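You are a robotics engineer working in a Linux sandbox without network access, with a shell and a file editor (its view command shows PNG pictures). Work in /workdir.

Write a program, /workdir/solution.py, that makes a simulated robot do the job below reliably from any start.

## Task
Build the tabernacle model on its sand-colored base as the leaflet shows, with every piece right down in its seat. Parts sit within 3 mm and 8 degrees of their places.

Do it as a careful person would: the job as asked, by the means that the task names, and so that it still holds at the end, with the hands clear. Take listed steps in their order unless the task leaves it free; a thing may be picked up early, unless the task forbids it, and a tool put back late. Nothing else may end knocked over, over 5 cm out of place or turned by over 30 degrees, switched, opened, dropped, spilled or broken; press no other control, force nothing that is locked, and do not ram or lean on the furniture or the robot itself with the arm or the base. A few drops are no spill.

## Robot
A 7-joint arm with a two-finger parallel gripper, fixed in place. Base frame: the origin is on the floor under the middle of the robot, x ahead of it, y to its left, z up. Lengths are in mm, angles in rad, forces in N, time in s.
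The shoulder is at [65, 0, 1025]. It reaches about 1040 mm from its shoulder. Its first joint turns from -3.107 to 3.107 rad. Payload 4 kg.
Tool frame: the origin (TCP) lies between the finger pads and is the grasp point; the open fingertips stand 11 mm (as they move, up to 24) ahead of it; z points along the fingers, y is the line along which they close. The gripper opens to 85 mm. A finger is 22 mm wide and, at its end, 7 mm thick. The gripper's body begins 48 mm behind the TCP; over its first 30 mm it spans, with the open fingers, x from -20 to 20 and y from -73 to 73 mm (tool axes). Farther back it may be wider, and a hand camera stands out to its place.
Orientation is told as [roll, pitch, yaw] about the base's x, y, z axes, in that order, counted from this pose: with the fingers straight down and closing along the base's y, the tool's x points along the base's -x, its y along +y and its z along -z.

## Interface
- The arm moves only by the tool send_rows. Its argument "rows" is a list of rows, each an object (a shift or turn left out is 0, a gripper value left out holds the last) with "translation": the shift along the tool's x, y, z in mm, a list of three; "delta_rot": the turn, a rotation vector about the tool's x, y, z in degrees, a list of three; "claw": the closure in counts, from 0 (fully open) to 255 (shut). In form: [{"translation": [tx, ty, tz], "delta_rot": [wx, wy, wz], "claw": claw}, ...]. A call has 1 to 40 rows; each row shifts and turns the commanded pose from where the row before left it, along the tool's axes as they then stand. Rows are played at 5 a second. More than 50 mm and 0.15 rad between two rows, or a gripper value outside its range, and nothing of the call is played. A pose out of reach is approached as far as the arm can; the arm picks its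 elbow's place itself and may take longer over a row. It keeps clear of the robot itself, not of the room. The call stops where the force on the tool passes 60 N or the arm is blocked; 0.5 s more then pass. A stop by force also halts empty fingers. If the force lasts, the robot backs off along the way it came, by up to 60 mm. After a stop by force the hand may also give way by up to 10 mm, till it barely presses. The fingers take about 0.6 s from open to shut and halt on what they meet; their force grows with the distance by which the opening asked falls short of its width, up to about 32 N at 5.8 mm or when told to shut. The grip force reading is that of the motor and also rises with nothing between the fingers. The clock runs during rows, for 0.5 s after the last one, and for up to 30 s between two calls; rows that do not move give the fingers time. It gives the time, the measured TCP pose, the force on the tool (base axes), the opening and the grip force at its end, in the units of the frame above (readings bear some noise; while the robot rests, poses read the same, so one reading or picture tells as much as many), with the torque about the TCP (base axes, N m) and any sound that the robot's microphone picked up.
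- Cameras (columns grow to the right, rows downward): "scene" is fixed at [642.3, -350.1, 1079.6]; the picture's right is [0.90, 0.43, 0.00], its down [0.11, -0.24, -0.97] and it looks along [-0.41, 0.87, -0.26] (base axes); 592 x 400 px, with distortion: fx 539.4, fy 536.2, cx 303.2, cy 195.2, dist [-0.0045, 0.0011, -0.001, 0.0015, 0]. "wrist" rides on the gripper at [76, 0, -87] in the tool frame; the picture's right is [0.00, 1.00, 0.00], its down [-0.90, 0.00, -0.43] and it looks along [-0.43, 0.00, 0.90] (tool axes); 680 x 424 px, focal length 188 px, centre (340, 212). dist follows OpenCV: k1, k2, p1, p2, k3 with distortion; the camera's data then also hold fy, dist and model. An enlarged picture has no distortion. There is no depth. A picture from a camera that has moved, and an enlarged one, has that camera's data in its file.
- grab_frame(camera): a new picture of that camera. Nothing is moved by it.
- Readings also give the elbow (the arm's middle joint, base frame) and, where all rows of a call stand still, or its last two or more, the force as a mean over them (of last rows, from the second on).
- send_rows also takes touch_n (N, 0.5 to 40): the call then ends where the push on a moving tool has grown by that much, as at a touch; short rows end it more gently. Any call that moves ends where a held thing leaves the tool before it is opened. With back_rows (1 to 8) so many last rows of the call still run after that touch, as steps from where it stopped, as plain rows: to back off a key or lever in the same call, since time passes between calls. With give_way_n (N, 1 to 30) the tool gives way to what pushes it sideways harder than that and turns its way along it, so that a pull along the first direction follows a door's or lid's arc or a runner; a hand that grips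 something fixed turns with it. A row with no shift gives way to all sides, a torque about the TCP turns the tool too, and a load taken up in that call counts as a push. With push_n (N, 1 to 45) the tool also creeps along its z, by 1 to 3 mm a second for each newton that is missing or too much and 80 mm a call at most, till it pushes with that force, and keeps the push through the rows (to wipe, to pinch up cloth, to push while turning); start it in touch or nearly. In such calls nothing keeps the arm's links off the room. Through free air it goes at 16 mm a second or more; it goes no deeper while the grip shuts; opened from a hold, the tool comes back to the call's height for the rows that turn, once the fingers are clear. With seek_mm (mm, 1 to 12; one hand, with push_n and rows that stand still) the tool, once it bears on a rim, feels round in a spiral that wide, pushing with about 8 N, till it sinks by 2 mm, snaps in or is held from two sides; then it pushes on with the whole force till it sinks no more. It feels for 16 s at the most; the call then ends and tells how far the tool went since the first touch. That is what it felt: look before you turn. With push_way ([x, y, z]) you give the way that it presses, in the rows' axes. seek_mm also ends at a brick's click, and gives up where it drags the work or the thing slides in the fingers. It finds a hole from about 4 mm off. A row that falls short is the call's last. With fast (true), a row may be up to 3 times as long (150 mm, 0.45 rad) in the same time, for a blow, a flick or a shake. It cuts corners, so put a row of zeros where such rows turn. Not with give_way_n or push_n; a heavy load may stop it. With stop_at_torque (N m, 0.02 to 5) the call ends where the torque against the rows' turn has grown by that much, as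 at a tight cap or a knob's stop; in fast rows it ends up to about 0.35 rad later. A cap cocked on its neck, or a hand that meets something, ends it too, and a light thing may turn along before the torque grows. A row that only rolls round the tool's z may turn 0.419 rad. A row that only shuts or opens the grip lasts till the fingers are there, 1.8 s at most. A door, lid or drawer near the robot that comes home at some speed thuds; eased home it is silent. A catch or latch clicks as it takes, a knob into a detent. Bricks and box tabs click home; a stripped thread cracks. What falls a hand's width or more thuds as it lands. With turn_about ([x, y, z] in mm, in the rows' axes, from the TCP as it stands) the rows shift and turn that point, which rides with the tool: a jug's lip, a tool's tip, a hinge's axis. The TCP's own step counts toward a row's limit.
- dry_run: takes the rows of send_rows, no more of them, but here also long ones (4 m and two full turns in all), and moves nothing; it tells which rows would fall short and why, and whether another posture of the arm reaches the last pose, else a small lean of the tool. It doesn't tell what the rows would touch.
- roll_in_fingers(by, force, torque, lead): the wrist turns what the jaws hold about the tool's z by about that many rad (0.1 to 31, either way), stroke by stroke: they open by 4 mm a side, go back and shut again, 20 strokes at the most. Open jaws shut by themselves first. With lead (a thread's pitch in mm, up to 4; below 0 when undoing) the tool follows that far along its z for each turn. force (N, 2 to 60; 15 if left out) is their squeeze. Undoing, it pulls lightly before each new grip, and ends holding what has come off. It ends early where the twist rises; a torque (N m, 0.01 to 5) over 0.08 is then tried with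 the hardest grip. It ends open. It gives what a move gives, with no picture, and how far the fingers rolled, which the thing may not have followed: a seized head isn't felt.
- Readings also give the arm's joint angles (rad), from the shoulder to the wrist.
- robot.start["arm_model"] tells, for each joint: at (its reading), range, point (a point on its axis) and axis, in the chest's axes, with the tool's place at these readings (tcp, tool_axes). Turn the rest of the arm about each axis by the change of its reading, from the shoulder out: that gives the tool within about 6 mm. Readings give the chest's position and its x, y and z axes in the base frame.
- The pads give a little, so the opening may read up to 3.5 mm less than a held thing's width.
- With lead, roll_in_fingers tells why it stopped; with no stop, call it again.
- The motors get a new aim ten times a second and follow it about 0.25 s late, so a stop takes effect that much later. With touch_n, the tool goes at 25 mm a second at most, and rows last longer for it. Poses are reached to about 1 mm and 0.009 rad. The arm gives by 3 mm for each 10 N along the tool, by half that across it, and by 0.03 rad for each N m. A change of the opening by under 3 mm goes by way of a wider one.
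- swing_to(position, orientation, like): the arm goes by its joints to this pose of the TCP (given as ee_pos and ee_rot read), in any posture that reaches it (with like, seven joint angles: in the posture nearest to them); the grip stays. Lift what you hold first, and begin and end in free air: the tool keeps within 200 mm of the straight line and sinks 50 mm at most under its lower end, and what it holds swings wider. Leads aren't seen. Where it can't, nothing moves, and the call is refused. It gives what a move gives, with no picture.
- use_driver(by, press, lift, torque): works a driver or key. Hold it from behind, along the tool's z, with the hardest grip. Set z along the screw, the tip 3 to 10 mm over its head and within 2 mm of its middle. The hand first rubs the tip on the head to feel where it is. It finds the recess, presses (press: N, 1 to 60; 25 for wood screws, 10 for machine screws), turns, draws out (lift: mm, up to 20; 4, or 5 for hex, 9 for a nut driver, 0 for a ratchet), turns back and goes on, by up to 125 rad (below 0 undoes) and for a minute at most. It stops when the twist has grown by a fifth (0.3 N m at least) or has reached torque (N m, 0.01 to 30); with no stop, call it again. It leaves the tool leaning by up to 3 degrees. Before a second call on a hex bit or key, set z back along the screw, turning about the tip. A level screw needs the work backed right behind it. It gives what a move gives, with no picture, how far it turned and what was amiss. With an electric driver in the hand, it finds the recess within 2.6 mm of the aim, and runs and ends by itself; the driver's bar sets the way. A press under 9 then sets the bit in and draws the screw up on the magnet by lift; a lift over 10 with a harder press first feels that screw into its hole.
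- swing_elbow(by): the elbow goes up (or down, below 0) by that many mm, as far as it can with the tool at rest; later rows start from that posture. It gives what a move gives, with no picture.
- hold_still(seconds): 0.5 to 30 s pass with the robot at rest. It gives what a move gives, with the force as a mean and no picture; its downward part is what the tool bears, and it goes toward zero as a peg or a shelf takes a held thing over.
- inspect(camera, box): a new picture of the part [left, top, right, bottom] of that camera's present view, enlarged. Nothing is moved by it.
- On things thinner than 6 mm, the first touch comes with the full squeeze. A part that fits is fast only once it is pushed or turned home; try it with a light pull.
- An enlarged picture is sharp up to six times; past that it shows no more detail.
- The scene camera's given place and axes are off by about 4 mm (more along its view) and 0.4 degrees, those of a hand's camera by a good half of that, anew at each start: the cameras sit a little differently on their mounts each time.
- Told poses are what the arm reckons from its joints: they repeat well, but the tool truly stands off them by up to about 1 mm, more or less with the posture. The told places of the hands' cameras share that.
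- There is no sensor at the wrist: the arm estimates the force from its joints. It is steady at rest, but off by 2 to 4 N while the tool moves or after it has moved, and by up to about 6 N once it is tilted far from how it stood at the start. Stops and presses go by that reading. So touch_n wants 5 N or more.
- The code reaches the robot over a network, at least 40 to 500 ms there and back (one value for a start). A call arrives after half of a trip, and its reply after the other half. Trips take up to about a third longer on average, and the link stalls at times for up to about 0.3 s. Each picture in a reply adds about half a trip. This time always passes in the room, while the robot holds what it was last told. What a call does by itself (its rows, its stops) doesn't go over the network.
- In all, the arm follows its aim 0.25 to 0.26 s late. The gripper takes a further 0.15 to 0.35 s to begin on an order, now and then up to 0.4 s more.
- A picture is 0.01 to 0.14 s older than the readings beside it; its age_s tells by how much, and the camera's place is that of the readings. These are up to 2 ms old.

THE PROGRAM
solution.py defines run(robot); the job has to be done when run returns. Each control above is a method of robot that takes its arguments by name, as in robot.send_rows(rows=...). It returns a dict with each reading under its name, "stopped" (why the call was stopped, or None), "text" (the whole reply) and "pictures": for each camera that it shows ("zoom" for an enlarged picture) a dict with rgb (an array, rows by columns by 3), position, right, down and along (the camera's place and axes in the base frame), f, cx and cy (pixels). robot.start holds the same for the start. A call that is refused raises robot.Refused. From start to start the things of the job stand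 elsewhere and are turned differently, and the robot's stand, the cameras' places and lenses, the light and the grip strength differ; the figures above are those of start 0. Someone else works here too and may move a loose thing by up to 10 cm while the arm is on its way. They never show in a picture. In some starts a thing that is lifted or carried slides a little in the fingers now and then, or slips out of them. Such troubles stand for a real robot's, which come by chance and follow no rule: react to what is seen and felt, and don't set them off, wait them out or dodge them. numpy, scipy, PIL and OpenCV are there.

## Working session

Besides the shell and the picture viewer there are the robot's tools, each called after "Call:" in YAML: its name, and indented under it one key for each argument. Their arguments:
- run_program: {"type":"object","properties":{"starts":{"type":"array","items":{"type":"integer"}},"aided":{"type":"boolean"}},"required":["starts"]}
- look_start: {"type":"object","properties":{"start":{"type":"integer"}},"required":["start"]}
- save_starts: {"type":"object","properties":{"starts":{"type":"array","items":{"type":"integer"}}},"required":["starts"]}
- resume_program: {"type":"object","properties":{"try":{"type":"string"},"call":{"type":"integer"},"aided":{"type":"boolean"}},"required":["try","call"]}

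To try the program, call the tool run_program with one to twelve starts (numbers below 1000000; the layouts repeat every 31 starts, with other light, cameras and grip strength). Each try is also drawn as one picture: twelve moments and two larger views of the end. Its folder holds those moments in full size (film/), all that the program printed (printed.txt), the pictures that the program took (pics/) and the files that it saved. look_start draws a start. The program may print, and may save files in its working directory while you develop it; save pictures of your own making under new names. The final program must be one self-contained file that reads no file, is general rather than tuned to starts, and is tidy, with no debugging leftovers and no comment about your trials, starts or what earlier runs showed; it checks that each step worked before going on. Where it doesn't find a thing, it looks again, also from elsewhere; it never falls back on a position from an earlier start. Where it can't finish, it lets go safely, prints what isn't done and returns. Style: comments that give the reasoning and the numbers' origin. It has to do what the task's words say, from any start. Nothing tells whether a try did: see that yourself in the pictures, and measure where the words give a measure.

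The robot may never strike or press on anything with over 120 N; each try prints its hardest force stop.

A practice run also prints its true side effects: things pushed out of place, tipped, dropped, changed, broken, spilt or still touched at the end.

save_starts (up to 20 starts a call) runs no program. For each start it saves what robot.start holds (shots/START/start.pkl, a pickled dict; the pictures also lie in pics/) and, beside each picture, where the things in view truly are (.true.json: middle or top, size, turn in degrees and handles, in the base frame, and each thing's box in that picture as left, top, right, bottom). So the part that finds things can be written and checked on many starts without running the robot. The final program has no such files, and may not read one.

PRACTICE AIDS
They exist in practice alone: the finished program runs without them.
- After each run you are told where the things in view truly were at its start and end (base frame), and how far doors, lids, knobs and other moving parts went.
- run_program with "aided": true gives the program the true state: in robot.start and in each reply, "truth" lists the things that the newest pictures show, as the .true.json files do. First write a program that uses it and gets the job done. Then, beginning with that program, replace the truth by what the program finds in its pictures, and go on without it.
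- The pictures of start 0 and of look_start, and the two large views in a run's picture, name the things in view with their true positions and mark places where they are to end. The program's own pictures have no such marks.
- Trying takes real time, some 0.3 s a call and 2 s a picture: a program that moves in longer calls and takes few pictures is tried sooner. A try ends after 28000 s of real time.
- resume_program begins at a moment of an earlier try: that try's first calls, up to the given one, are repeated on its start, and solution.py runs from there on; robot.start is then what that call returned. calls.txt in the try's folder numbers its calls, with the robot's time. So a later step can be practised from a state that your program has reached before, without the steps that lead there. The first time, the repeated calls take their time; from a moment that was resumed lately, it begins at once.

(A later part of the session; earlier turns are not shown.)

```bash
("LEAN_LIMIT = 4.0        # degrees; 0.6 mm of play a side over a seat's 10 mm depth allows 6.8","LEAN_LIMIT = 6.0        # degrees; 0.6 mm of play a side over a seat's 10 mm depth allows 6.8"),
("    cost = lean + 0.15","    cost = lean + 4 * max(0.0, lean - 3) + 0.15"),
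("        if room < 1.5:","        if room < 0.5:"),
("    return cost + 0.08 * max(0.0, 9 - room) ** 2 + 5 * hidden.mean() + around.crowding(hand_at(tool, opening))",
 "    tightness = 0.08 * max(0.0, 9 - room) ** 2 + 6 * max(0.0, 2 - room)\n    return cost + tightness + 5 * hidden.mean() + around.crowding(hand_at(tool, opening))"))
E
cat > ../src/f_job.py <<'E'

# -------------------------------------------------------------------------------------------------------- the job

TABLE_GUESS = 740.0     # a table's height, to start the search; the true one is measured on the base
CARRY = 112             # of a carried piece's underside over the table: 24 over the pillars, the tallest pieces
LOOK_FROM = 55          # over the grip pose; from here the fingers don't hide the piece
HOVER = 5               # of a piece over its seat's mouth, for the last look
FOUND = 0.5             # least rating of a match
ATTEMPTS = 6            # for each piece
RACK_PITCH = 42         # of the slots for veil, screen and walls
WALL_RACK = Shape(None, [box(120, 304, (0, 16), spacing=3)])
PILLAR_RACK = Shape(None, [box(180, 46, (0, 16), spacing=3)])
BASIN_BLOCK = Shape(None, [lathe([(52, 0), (52, 12)])])
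HOLDERS = {WALL_RACK: [VEIL, SCREEN, SHORT_WALL, LONG_WALL], PILLAR_RACK: [PILLAR], BASIN_BLOCK: [BASIN]}
# What to look for in a wide picture, in this order: the cue, its height over the table, and what it may be.
CUES = [('purple', 55, [VEIL]), ('blue', 55, [SCREEN]), ('water', 26, [BASIN]), ('island', 15, FURNITURE),
        ('copper', 22, [BRONZE, FOOT, BASIN]),
        ('gold', 22, [CHEST, COVER, LAMPSTAND, TABLE, INCENSE, PILLAR, SHORT_WALL, LONG_WALL])]


@dataclass(eq=False)
class Piece:
    kind: Kind
    pose: np.ndarray
    shape: Shape = None     # what shows of it

    def __post_init__(self):
        self.shape = self.shape or self.kind.laid_out


def corners(shape, T, margin=0.0):
    return apply(T, list(itertools.product(*zip(shape.low - margin, shape.high + margin))))


def misfit(T, goal):
    """How a piece at T is off its goal: sideways and upwards in mm, and its tilt in degrees."""
    off = inverse(goal) @ T
    return norm(apply(off, FOOT_POINT)[:2]), off[2, 3], np.degrees(np.arccos(np.clip(off[2, 2], -1, 1)))


class Builder:
    def __init__(self, robot):
        self.arm = Arm(robot)
        self.seats = leaflet_order()
        self.base = None
        self.loose = []             # the pieces found and not yet seated
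        self.seated = {}            # seat -> its piece's measured pose in the base's frame
        self.holders = {}           # shape of a rack -> its pose
        self.clutter = None
        self.held = None            # the piece in the fingers, with the pose in which it was taken
        self.grip = None            # how it sits in them

    # What is known

    @property
    def table_z(self):
        return self.base[2, 3] - BASE_HEIGHT

    def riders(self, but=None):
        return [(seat.kind.seated, T) for seat, T in self.seated.items() if seat is not but]

    def built(self, but=None):
        return [(shape, self.base @ T) for shape, T in self.riders(but)]

    def lying_about(self, but=None):
        return [(p.shape, p.pose) for p in self.loose if p is not but]

    def in_hand(self):
        return [(self.held.kind.shape, self.arm.tool @ self.grip.piece)] if self.held else []

    def pieces(self, but=None):
        return self.built(but) + self.lying_about(but)

    def surroundings(self, but=None):
        return Surroundings([(BASE, self.base), *self.holders.items(), *self.pieces(but)], self.table_z, self.clutter)

    def missing(self, kind):
        """How many pieces of this kind are still to be seated and aren't located."""
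        return sum(s.kind is kind and s not in self.seated for s in self.seats) - \
            sum(p.kind is kind for p in self.loose)

    def goal(self, seat, base=None):
        """Where a piece is to end; one that rests on others follows them, as they have some play in their seats."""
        play = np.mean([self.seated[s][:3, 3] - s.place for s in seat.on], axis=0) * (1, 1, 0) if seat.on else 0 * X
        return (self.base if base is None else base) @ shifted(seat.pose, play.clip(-0.6, 0.6))

    # Getting about

    def hold(self, piece, grip):
        self.held, self.grip = piece, grip
        self.arm.pivot = grip.pivot if piece else Z * fingertips(self.arm.width)

    def raised(self, T):
        """The tool pose, raised so that the fingers and what they hold pass over everything on the table."""
        low = apply(T, [[11, 0, 24], [-11, 0, 24]])
        if self.held:
            low = corners(self.held.kind.shape, T @ self.grip.piece)
        return shifted(T, Z * max(0, self.table_z + CARRY - low[:, 2].min()))

    def travel(self, target, **options):
        stops = [self.raised(self.arm.tool), self.raised(target)]
        if stops[1][2, 3] > target[2, 3] + 0.1:
            stops.append(target)
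        self.arm.move(*stops, **options)

    def go_to_view(self, target):
        """Goes to a pose high over the table. Empty fingers open wide, out of the picture."""
        arm, opening = self.arm, None if self.held else 85
        if self.base is not None and self.raised(arm.tool)[2, 3] > arm.tool[2, 3] + 3:
            arm.move(self.raised(arm.tool), settle=1)
        if not arm.reach(target, opening=opening):
            arm.swing(target)
            arm.move(target, opening=opening)

    # Finding the base, and the camera's place on the hand

    def base_guesses(self):
        """Places to look for the base: where the fixed camera suggests it, then all round in front of the robot."""
        view = View.of(self.arm.robot.start['pictures']['scene'], Lens())
        learn_cast(view, view.lens)
        for _, T in spot_base(view, TABLE_GUESS)[:1]:
            if 300 < norm(T[:2, 3] - SHOULDER[:2]) < 900:
                yield T[:3, 3]
        for angle in rad([45, 0, 85, -45, -85]):
            yield np.array([SHOULDER[0] + 550 * np.cos(angle), 550 * np.sin(angle), TABLE_GUESS + BASE_HEIGHT])

    def sight_base(self, guess):
        """Looks for the base from above a place; gives the view and the base's pose in it, or None."""
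        for _ in range(2):
            self.go_to_view(viewpoint(guess, 380))
            wide = self.arm.look()
            learn_cast(wide, self.arm.lens)
            spots = spot_base(wide, guess[2] - BASE_HEIGHT)
            if not spots or spots[0][0] < 0.7:
                return None
            T = spots[0][1]
            view = self.arm.look(corners(BASE, T, 15), 4)
            fit = max((fit_base(view, T @ pose(turn=Z * turn), 14, (10, 10, 20, 1, 1, 4), self.riders(), self.in_hand())
                       for turn in (0, np.pi)), key=lambda fit: fit.support)
            if fit.support > (0.45 if self.seated else 0.6) and fit.count > 150:    # the pieces shade its rims
                return view, fit.pose
            guess = np.r_[T[:2, 3], guess[2]]
        return None

    def find_base(self):
        first = next(filter(None, map(self.sight_base, self.base_guesses())), None)
        if first is None:
            raise Trouble("the base isn't in sight")
        sightings, self.base = [first], first[1]
        # Opposite yaws tell the camera's offset across the tool, different tilts its offset along it.
        for around, tilt in ((90, 22), (90, -12), (270, -12), (270, 22)):
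            self.go_to_view(viewpoint(self.base[:3, 3], 270, around, tilt))
            view = self.arm.look(corners(BASE, self.base), 3)
            fit = fit_base(view, self.base, 16, (10, 10, 10, 1.5, 1.5, 3))
            if fit.support > 0.6:
                sightings.append((view, fit.pose))
        self.base, disagreement = calibrate(sightings, self.arm.lens)
        if len(sightings) < 4 or disagreement > 2:
            raise Trouble("the views of the base don't agree")

    def note_base(self, T):
        self.base = pose((*T[:2, 3], self.base[2, 3]), Z * heading(T))

    def see_base(self, view, others):
        """The base's pose in a close view. A piece seen with it then shares the errors of the arm's reckoning.

        The base lies loose, and a piece on its way in may push it by some mm.
        """
        hiding = self.riders(), self.lying_about() + others
        fit = fit_base(view, self.base, 0, (1.5, 1.5, 0.7, 0.15, 0.15, 0.5), *hiding)
        if fit.support < 0.7:
            pushed = fit_base(view, self.base, 9, (2, 2, 0.7, 0.15, 0.15, 1), *hiding)
            fit = pushed if pushed.support > fit.support + 0.04 else fit
        if fit.support < 0.35 or fit.count < 40:
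            raise Trouble("the base isn't where it was")
        self.note_base(fit.pose)
        return fit.pose

    def relocate_base(self):
        sighting = self.sight_base(self.base[:3, 3])
        if sighting is None:
            raise Trouble("the base isn't in sight")
        self.note_base(sighting[1])

    # Finding the pieces

    def identify(self, view, spot, kinds):
        """The piece that best explains a spot, or None."""
        rated = []
        for kind in kinds:
            floor = self.table_z + kind.rest
            place = (*view.at_height(view.pixels(spot), floor + kind.laid_out.middle[2])[:2], floor)
            reach = 14 + 0.45 * kind.laid_out.radius
            rated.append((*match(view, kind.laid_out, upright_poses(kind, place), reach, self.pieces()), kind))
        score, T, kind = max(rated, key=lambda r: r[0])
        return Piece(kind, T) if score > FOUND else None

    def add(self, piece):
        """Notes a piece. Veil and screen give the line of their rack, in which the walls follow at the same pitch."""
        self.loose.append(piece)
        curtains = [p.pose for kind in (VEIL, SCREEN) for p in self.loose if p.kind is kind]
        pillars = np.array([p.pose[:3, 3] for p in self.loose if p.kind is PILLAR])
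        if piece.kind in (VEIL, SCREEN) and len(curtains) == 2 and self.missing(LONG_WALL) == 4:
            pitch = curtains[1][:3, 3] - curtains[0][:3, 3]
            if abs(norm(pitch) - RACK_PITCH) < 4:
                way = unit(sum(T[:3, 1] * np.sign(T[:3, 1] @ pitch) for T in curtains) + unit(pitch))
                slots = [pose(curtains[1][:3, 3] + way * RACK_PITCH * i, Z * np.arctan2(-way[0], way[1]))
                         for i in range(1, 6)]
                self.loose += [Piece(LONG_WALL if i else SHORT_WALL, T) for i, T in enumerate(slots)]
                self.holders[WALL_RACK] = shifted(slots[1], -Z * LONG_WALL.rest)
        elif piece.kind is PILLAR and len(pillars) == 4:
            way = np.linalg.svd(pillars - pillars.mean(axis=0))[2][0]
            self.holders[PILLAR_RACK] = pose(pillars.mean(axis=0) - Z * PILLAR.rest, Z * np.arctan2(way[1], way[0]))
        elif piece.kind is BASIN:
            self.holders[BASIN_BLOCK] = pose(piece.pose[:3, 3] - Z * BASIN.rest)

    def forget(self, piece):
        """Drops a piece that isn't where it was; if it stood in a rack, the whole rack may have been moved."""
        kinds = next((kinds for kinds in HOLDERS.values() if piece.kind in kinds), [piece.kind])
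        self.loose = [p for p in self.loose if p.kind not in kinds]
        return kinds

    def survey(self, centre, around, wanted):
        """Looks over the table round a place for the pieces that aren't located, until those wanted are."""
        self.go_to_view(viewpoint(centre, 400, around))
        wide, close = self.arm.look(), None
        for cue, height, kinds in CUES:
            spots = find_spots(wide, cue, self.table_z + height, self.pieces())
            for spot in sorted(spots, key=lambda spot: norm(spot - centre))[:20]:
                sought = [kind for kind in kinds if self.missing(kind) > 0]
                u, v = np.round(wide.pixels(spot)).astype(int)
                if set(sought) & set(wanted) and norm(spot - centre) < 480 and \
                        not grown(wide.draw(self.pieces()), 2)[v, u]:
                    region = spot + np.array(list(both(55, 55, 25)))
                    if close is None or not close.shows(close.pixels(region)).all():
                        close = self.arm.look(region, 4)
                    piece = self.identify(close, spot, sought)
                    if piece:
                        self.add(piece)
        if self.clutter is None:
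            self.clutter = map_clutter(wide, self.surroundings().things, centre, self.table_z)

    def locate(self, wanted, near=None):
        """Surveys from one side after another until the wanted kinds are all located."""
        places = [(0, -50, 180), (220, -30, 150), (-220, -30, 210), (0, 70, 270), (0, -130, 90)]
        stands = [(apply(self.base, (x, y, 0)), around) for x, y, around in places]
        for centre, around in stands if near is None else [(near, 180), *stands]:
            if any(self.missing(kind) > 0 for kind in wanted):
                self.survey(np.array([*centre[:2], self.table_z]), around, wanted)

    def measure(self, piece):
        """Measures a piece afresh from close by; tells whether it is still there."""
        view = self.arm.look(corners(piece.shape, piece.pose, 16), 5)
        seeds = [piece.pose @ pose(turn=Z * rad(yaw)) for yaw in ((0, -5, 5, -12, 12) if piece.kind.turns else (0,))]
        score, T = match(view, piece.shape, seeds, 15, self.pieces(but=piece))
        if score > FOUND + 0.08:
            piece.pose = T if piece.kind.turns else pose(T[:3, 3], piece.pose[:3, :3])
        return score > FOUND + 0.08

    # Moving one piece

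    def choose(self, seat):
        """A piece for the seat, the nearest first, and the plan to bring it there."""
        if not any(p.kind is seat.kind for p in self.loose):
            self.locate([seat.kind])
        goal = self.goal(seat)

        def order(piece):       # one that stands in the seat's way comes before all others
            return norm((piece.pose - goal)[:2, 3]) > 30, norm(piece.pose[:2, 3] - SHOULDER[:2])

        pieces = sorted((p for p in self.loose if p.kind is seat.kind), key=order)
        for piece in pieces:
            plan = plan_transfer(seat.kind, piece.pose, goal, self.surroundings(but=piece))
            if plan:
                return piece, plan
        raise Trouble('no grip suits both ends' if pieces else "it isn't in sight")

    def take(self, piece, plan):
        arm, grip = self.arm, plan.grip
        piece.pose = plan.start
        opening = opening_for(grip, piece.pose, PLAY_TO_TAKE)
        arm.pivot = Z * fingertips(grip.width)

        def stance():
            return within_reach(grip.tool_for(piece.pose), grip.pivot)

        self.travel(shifted(stance(), Z * LOOK_FROM), opening=opening)
        if not self.measure(piece):
            self.locate(self.forget(piece), near=piece.pose[:3, 3])
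            raise Trouble("it wasn't where it had been")
        if self.surroundings(but=piece).room(hand_at(stance(), opening)) < 0:
            raise Trouble('there is no room for the hand where it stands now')
        arm.move(shifted(stance(), Z * (LOOK_FROM - 8)), settle=1)
        arm.move(stance(), step=5, touch_n=TOUCH)
        if norm((arm.tool - stance())[:3, 3]) > 1:
            arm.move(stance())
        arm.set_opening(0)
        if abs(arm.width - grip.width) > 2.6:
            raise Trouble(f'the fingers closed to {arm.width} mm instead of {grip.width}')
        self.loose.remove(piece)
        # The pads square the piece up and centre it between them; along them it stays where it stood.
        along_pads = (apply(inverse(arm.tool) @ piece.pose, grip.centre) - apply(grip.piece, grip.centre)) * (1, 0, 1)
        self.hold(piece, replace(grip, piece=shifted(grip.piece, along_pads)))
        arm.move(shifted(arm.tool, Z * 16), step=6, settle=1, touch_n=20)       # gently, out of its rack

    def see_held(self, seat):
        """Looks at the piece in the fingers and the base together. Gives the piece's pose and its goal's, as seen."""
        kind, expected = self.held.kind, self.arm.tool @ self.grip.piece
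        if self.arm.width < 2:
            raise Trouble('it slipped out of the fingers')
        sunk = expected[2, 3] < self.goal(seat)[2, 3] + kind.plunge - 1
        view = self.arm.look(corners(kind.shape, expected, 22), 3)
        fit = fit_held(view, kind.seated if sunk else kind.shape, self.grip.piece, self.built())
        if fit.support < 0.35:
            raise Trouble("it can't be made out in the fingers")
        self.hold(self.held, replace(self.grip, piece=fit.pose))
        piece = view.tool @ fit.pose
        return piece, self.goal(seat, self.see_base(view, [(kind.shape, piece)]))

    def correction(self, piece, goal, rise):
        """The tool pose that brings the piece, seen at `piece`, upright to this height over its goal."""
        if self.held.kind.turns:
            goal = min(likenesses(self.held.kind, goal), key=lambda T: norm(turn_between(piece, T)))
        else:
            goal = pose(goal[:3, 3], Z * heading(piece))
        return shifted(goal, Z * rise) @ inverse(piece) @ self.arm.tool

    def side_step(self, seat):
        """A small shift that keeps a piece further from its neighbours on the way down."""
        def room(shift):
            T = shifted(self.goal(seat), shift + Z * (seat.kind.plunge + HOVER))
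            return min(5.0, gap([(seat.kind.shape, T)], self.built())) - 0.15 * norm(shift)
        return max((self.base[:3, :3] @ (x, y, 0) for x in (0, -3, 3) for y in (0, -3, 3)), key=room)

    def approach(self, seat):
        """Brings the held piece to just over its seat."""
        arm, kind = self.arm, seat.kind
        _, goal = best_stance(kind, self.grip, self.goal(seat), PLAY_TO_LEAVE, self.surroundings())
        if goal is None:
            self.put_back()
            raise Trouble('the grip left no room at the seat')
        self.travel(self.raised(self.grip.tool_for(goal)))
        over = shifted(self.correction(*self.see_held(seat), kind.plunge + HOVER), self.side_step(seat))
        arm.move(shifted(over, Z * (arm.tool[2, 3] - over[2, 3])), settle=1)
        arm.move(over, step=5, touch_n=TOUCH)

    def insert(self, seat):
        """Aims the piece by sight and lowers it. If it catches on the chamfer, the hand feels for the way in."""
        arm, kind = self.arm, seat.kind
        for _ in range(3):
            piece, goal = self.see_held(seat)
            over, home = (self.correction(piece, goal, rise) for rise in (kind.plunge + 3, -2))
            arm.move(over, step=3, settle=2)
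            arm.reach(home, step=2, touch_n=TOUCH)
            aside, up, _ = misfit(*self.see_held(seat))
            if aside < 4 and 2 <= up < kind.plunge + 2:
                arm.feel_down()
                aside, up, _ = misfit(*self.see_held(seat))
            if aside < 2.5 and up < 2:
                return
            arm.move(shifted(arm.tool, Z * max(2, kind.plunge + HOVER - up)), step=4)
        raise Trouble("it won't go down into its seat")

    def let_go(self):
        arm = self.arm
        arm.set_opening(arm.width + 2 * PLAY_TO_LEAVE + 2 * abs(arm.pivot[2] * arm.tool[2, 1]))
        self.hold(None, None)
        arm.move(shifted(arm.tool, Z * 25), shifted(arm.tool, Z * LOOK_FROM), step=12)

    def put_back(self):
        """Sets the held piece down where it was taken."""
        arm, piece = self.arm, self.held
        home = self.grip.tool_for(piece.pose)
        self.travel(shifted(home, Z * 25))
        arm.reach(shifted(home, -Z * 2), step=2, touch_n=TOUCH)
        if piece.kind.rest and arm.tool[2, 3] > within_reach(home, arm.pivot)[2, 3] + 3:
            arm.feel_down()
        self.loose.append(piece)
        self.let_go()

    def see_seated(self, seat, view):
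        """Measures the piece in a seat. Gives its Fit, in the base's frame, and whether it is right down in the seat."""
        shape = seat.kind.seated
        base = self.see_base(view, [(shape, self.goal(seat))])
        fit = fit_seated(view, shape, self.goal(seat, base), self.pieces(but=seat))
        aside, up, tilt = misfit(fit.pose, self.goal(seat, base))
        # The task allows 3 mm; a tilt of 3.5 degrees takes a wall's or pillar's middle 2.3 mm aside.
        right = fit.support > 0.35 and aside < 2.2 and up < 3 and tilt < (3.5 if shape.high[2] > 60 else 6)
        return replace(fit, pose=inverse(base) @ fit.pose), right

    def check(self, seat):
        """Looks at a seat from where the hand is, and notes what is in it."""
        fit, right = self.see_seated(seat, self.arm.look(corners(seat.kind.seated, self.goal(seat), 30), 3.5))
        if right:
            self.seated[seat] = fit.pose
        elif fit.support > 0.5:
            self.loose.append(Piece(seat.kind, self.base @ fit.pose, seat.kind.seated))
        return right

    def recover(self, seat, attempt):
        """Gets the hand clear after a trouble, and takes stock."""
        arm, dropped = self.arm, self.held if self.held and self.arm.width < 2 else None
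        if dropped:
            self.hold(None, None)
        if not self.held:
            arm.set_opening(min(85, arm.width + 2 * PLAY_TO_LEAVE))
        arm.reach(self.raised(arm.tool), step=10)
        if self.held and attempt % 2:
            self.put_back()
        if dropped and norm(arm.tool[:2, 3] - dropped.pose[:2, 3]) < 60:
            self.loose.append(dropped)      # it may have fallen straight back; the next look will tell
            return
        self.relocate_base()
        if not self.held and self.missing(seat.kind) > 0:
            self.go_to_view(viewpoint(self.goal(seat)[:3, 3], 250, tilt=20))
            self.check(seat)

    def fill(self, seat):
        for attempt in range(ATTEMPTS):
            try:
                if attempt:
                    self.recover(seat, attempt - 1)
                if seat not in self.seated:
                    if not self.held:
                        self.take(*self.choose(seat))
                    self.approach(seat)
                    self.insert(seat)
                    self.let_go()
                    if not self.check(seat):
                        raise Trouble("it doesn't sit right after the release")
                return
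            except Trouble as trouble:
                print(f'{seat.kind.name}: {trouble}')
        raise Trouble(f'the {seat.kind.name} could not be seated')

    # The whole

    def review(self):
        """Looks over the finished model from up to four sides. Gives the seats whose pieces look wrong from them all."""
        doubtful = {seat: None for seat in self.seats}
        for around, tilt in ((180, 0), (90, 10), (270, 10), (180, 25)):
            if doubtful:
                self.go_to_view(viewpoint(apply(self.base, (-20, 0, 30)), 260, around, tilt))
                view = self.arm.look(corners(BASE, shifted(self.base, Z * 40)), 3)
                for seat in list(doubtful):
                    fit, right = self.see_seated(seat, view)
                    if right:
                        del doubtful[seat]
                    elif doubtful[seat] is None or fit.support > doubtful[seat].support:
                        doubtful[seat] = fit
        return doubtful

    def build(self):
        for attempt in range(3):
            try:
                self.find_base()
                self.locate([seat.kind for seat in self.seats])
                break
            except Trouble:
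                if attempt == 2:
                    raise
        for seat in self.seats:
            self.fill(seat)
        for seat, fit in self.review().items():
            print('doubtful', seat.kind.name, fit.support)

    def withdraw(self):
        if self.held and self.arm.width > 2:
            self.put_back()
        if self.base is not None:
            self.arm.reach(self.raised(self.arm.tool), step=10)


def run(robot):
    builder = Builder(robot)
    try:
        builder.build()
    except Trouble as trouble:
        print(f'Stopped: {trouble}. Not done:', ', '.join(s.kind.name for s in builder.seats if s not in builder.seated))
    builder.withdraw()
E
sed -i 's/^from dataclasses import dataclass, field/from dataclasses import dataclass, field, replace/' ../src/a_geometry.py
python - <<'E'
from sub import *
between('dev/tail.py',"_wrap('check'","_wrap('add'",'''def _a_seen(o, t, b, seat, view):
    _log('CHECK', seat.kind.name, o[1], '%.2f' % o[0].support, o[0].count, 't%.1f' % t); _over(view, seat.kind.seated, b.base @ o[0].pose, 'check %s %s %.2f' % (seat.kind.name, o[1], o[0].support), b.pieces(but=seat))
_wrap('see_seated', _a_seen, Builder)
''')
sub('dev/tail.py',("lens.cast))","lens.cast, lens.brightness))"),
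("_CALLS.append((name, kw, rec))","_CALLS.append((name, kw, rec)); _pickle.dump(_CALLS[-1], _CF); _CF.flush()"),
("_OVER.append((len(_CALLS), tag, cv2.imencode('.jpg', im[..., ::-1])[1]))","_pickle.dump((len(_CALLS), tag, cv2.imencode('.jpg', im[..., ::-1])[1]), _OF); _OF.flush()"),
("_OVER = []\n","_CF = open('calls.seq', 'wb'); _OF = open('over.seq', 'wb')\n"),
("        _pickle.dump((robot.start, _CALLS), open('calls.pkl', 'wb')); _pickle.dump(_OVER, open('over.pkl', 'wb'))\n",""),
("def print(*a):\n    _bi.print('[%d]' % len(_CALLS), *a);","def print(*a):\n    _bi.print(('[%d] ' % len(_CALLS) + ' '.join(map(str, a)))[:100]);"))
sub('dev/load.py',("        s.start,s.calls=pickle.load(open(s.dir+'/calls.pkl','rb'))\n","        s.calls=seq(s.dir+'/calls.seq') if glob.glob(s.dir+'/calls.seq') else pickle.load(open(s.dir+'/calls.pkl','rb'))[1]\n"),
("class Run:","""def seq(f):
    f=open(f,'rb'); out=[]
    while True:
        try: out.append(pickle.load(f))
        except Exception: return out
class Run:"""),
("; s.base=pose(v[6:9],rad(v[9:12]))","; s.base=pose(v[6:9],rad(v[9:12]))\n        if len(v)>15: s.lens.brightness=v[15]\n        else: learn_cast(s.view(min(s.file)),s.lens)"))
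sub('dev/ov.py',("O=pickle.load(open(run+'/over.pkl','rb'))","""f=open(glob.glob(run+'/over.*')[0],'rb'); O=[]
while True:
    try: o=pickle.load(f); O+=o if isinstance(o,list) else [o]
    except Exception: break"""))
E
./build.sh; cat > /tmp/t.py <<'E'
import sys; sys.path.insert(0,'/workdir/dev')
from load import *
ims=[]; S=leaflet_order(); K={s.kind.name:s.kind for s in S}
for name,n,k in (('011_start0',410,17),('011_start4',392,17),('011_start3',449,18),('011_start0',50,0)):
    r=Run(name); v=r.view(n); others=[]
    if k: t=max(r.truth(n,'long wall'),key=lambda t:t['centre'][2]); others=[(LONG_WALL.shape,true_pose(t,LONG_WALL.shape))]
    riders=[(s.kind.seated,s.pose) for s in S[:k]]
    print(name,n,[(round(f.support,2),f.count,six(inverse(r.base)@f.pose)[:2].round(1).tolist()) for f in (fit_base(v,r.base@pose(o),rc,(1.5,1.5,.7,.15,.15,.5),riders,others) for o,rc in (((0,0,0),0),((6,-3,0),9),((25,0,0),9),((0,25,0),9),((40,40,0),9)))])
for name in ('011_start0','011_start3','011_start4','011_start6'):
    r=Run(name); b=Builder(type('R',(),dict(start={}))); b.base=r.base
    n=[int(x) for x in re.findall(r'\[(\d+)\] CAL',r.log)][0]+2; wide=r.view(n)
    print(name,'bright',r.lens.brightness,[(c,len([s for s in find_spots(wide,c,740+h) if norm(s-r.base[:3,3])<480])) for c,h,_ in CUES])
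    out=[]
    for m in re.finditer(r'\[(\d+)\] FOUND (.*?) \[(.*?)\] (\S+)',r.log):
        n=int(m.group(1)); k=K[m.group(2)]; T=pose(np.array(m.group(3).split(),float),Z*rad(float(m.group(4))))
        if n>75: break
        v=r.view(n); rs={c.name:match(v,c.laid_out,upright_poses(c,(*T[:2,3],T[2,3]-k.rest+c.rest)),20)[0] for c in {k,*FURNITURE,PILLAR}}
        rv=max((x for x in rs if x!=k.name),key=rs.get); out.append('%s %.2f/%s %.2f'%(k.name[-6:],rs[k.name],rv[-5:],rs[rv]))
    print('   ','; '.join(out))
    im=wide.rgb.clip(0,255).astype(np.uint8).copy()
    for (c,h,_),col in zip(CUES,((255,0,255),(0,0,255),(0,255,255),(0,255,0),(255,0,0),(255,255,0))):
        for s in find_spots(wide,c,740+h): cv2.circle(im,tuple(int(x) for x in wide.pixels(s)),9 if c=='island' else 4,col,1)
    ims.append(im[:300])
mont(ims,2)
E
python /tmp/t.py
```

```text
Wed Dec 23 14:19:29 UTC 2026
1674 solution.py
011_start0 410 [(0.49, 175, [0.0, -0.2]), (0.39, 158, [15.8, -0.1]), (0.39, 157, [15.8, -0.1]), (0.39, 210, [0.1, 20.4]), (0.27, 119, [44.4, 46.8])]
011_start4 392 [(0.51, 187, [-0.5, -0.3]), (0.51, 187, [-0.5, -0.3]), (0.44, 164, [17.3, -0.3]), (0.29, 215, [-0.4, 27.2]), (0.45, 152, [35.1, 33.1])]
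011_start3 449 [(0.46, 204, [-0.2, -0.1]), (0.46, 204, [-0.2, -0.1]), (0.45, 140, [21.9, 0.0]), (0.35, 188, [-0.2, 20.7]), (0.23, 108, [35.6, 43.5])]
011_start0 50 [(0.82, 458, [0.3, -0.5]), (0.82, 458, [0.3, -0.5]), (0.38, 424, [15.4, -0.4]), (0.26, 388, [0.2, 21.2]), (0.12, 266, [39.5, 41.0])]
011_start0 bright 120.05915 [('purple', 1), ('blue', 1), ('water', 1), ('island', 7), ('copper', 12), ('gold', 18)]
    veil 0.76/basin 0.37; screen 0.73/altar 0.33; r foot 0.72/altar 0.27;  altar 0.77/table 0.46;  altar 0.75/illar 0.32; pstand 0.80/illar 0.40;  table 0.75/altar 0.48;  cover 0.79/table 0.37;  chest 0.81/cover 0.62; pillar 0.00/basin 0.17; pillar 0.00/chest 0.00; pillar 0.82/stand 0.36; pillar 0.79/stand 0.33;  basin 0.77/cover 0.24;  chest 0.66/cover 0.50
011_start3 bright 127.423096 [('purple', 1), ('blue', 1), ('water', 1), ('island', 8), ('copper', 19), ('gold', 21)]
    veil 0.66/table 0.36;  altar 0.65/basin 0.35; r foot 0.63/altar 0.18;  table 0.00/chest 0.00; pstand 0.00/chest 0.00;  cover 0.78/table 0.37;  chest 0.76/cover 0.40; pillar 0.00/chest 0.00; pillar 0.00/chest 0.00; g wall 0.00/chest 0.00;  altar 0.00/chest 0.00; pillar 0.00/chest 0.00; g wall 0.00/chest 0.00; pillar 0.00/chest 0.00; g wall 0.41/chest 0.00; t wall 0.67/cover 0.47; g wall 0.72/cover 0.49;  basin 0.78/altar 0.15
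011_start4 bright 107.34283 [('purple', 1), ('blue', 1), ('water', 1), ('island', 8), ('copper', 23), ('gold', 28)]
    veil 0.71/basin 0.32; screen 0.68/table 0.35; r foot 0.69/altar 0.23;  altar 0.76/ foot 0.42;  table 0.72/cover 0.46;  chest 0.82/cover 0.52;  altar 0.00/chest 0.06;  cover 0.84/stand 0.47; pstand 0.73/cover 0.50; pillar 0.81/cover 0.55; pillar 0.00/chest 0.00; pillar 0.81/stand 0.32; pillar 0.87/altar 0.65;  basin 0.65/altar 0.17
011_start6 bright 123.104 [('purple', 1), ('blue', 2), ('water', 2), ('island', 7), ('copper', 14), ('gold', 22)]
    veil 0.72/altar 0.30; screen 0.74/table 0.27; r foot 0.00/chest 0.00;  table 0.76/cover 0.47;  cover 0.78/illar 0.37;  chest 0.78/cover 0.61;  altar 0.74/table 0.38; pillar 0.00/chest 0.00; pillar 0.00/chest 0.00; pillar 0.00/chest 0.00; pstand 0.57/altar 0.43; pillar 0.00/chest 0.00;  altar 0.68/ foot 0.33
```

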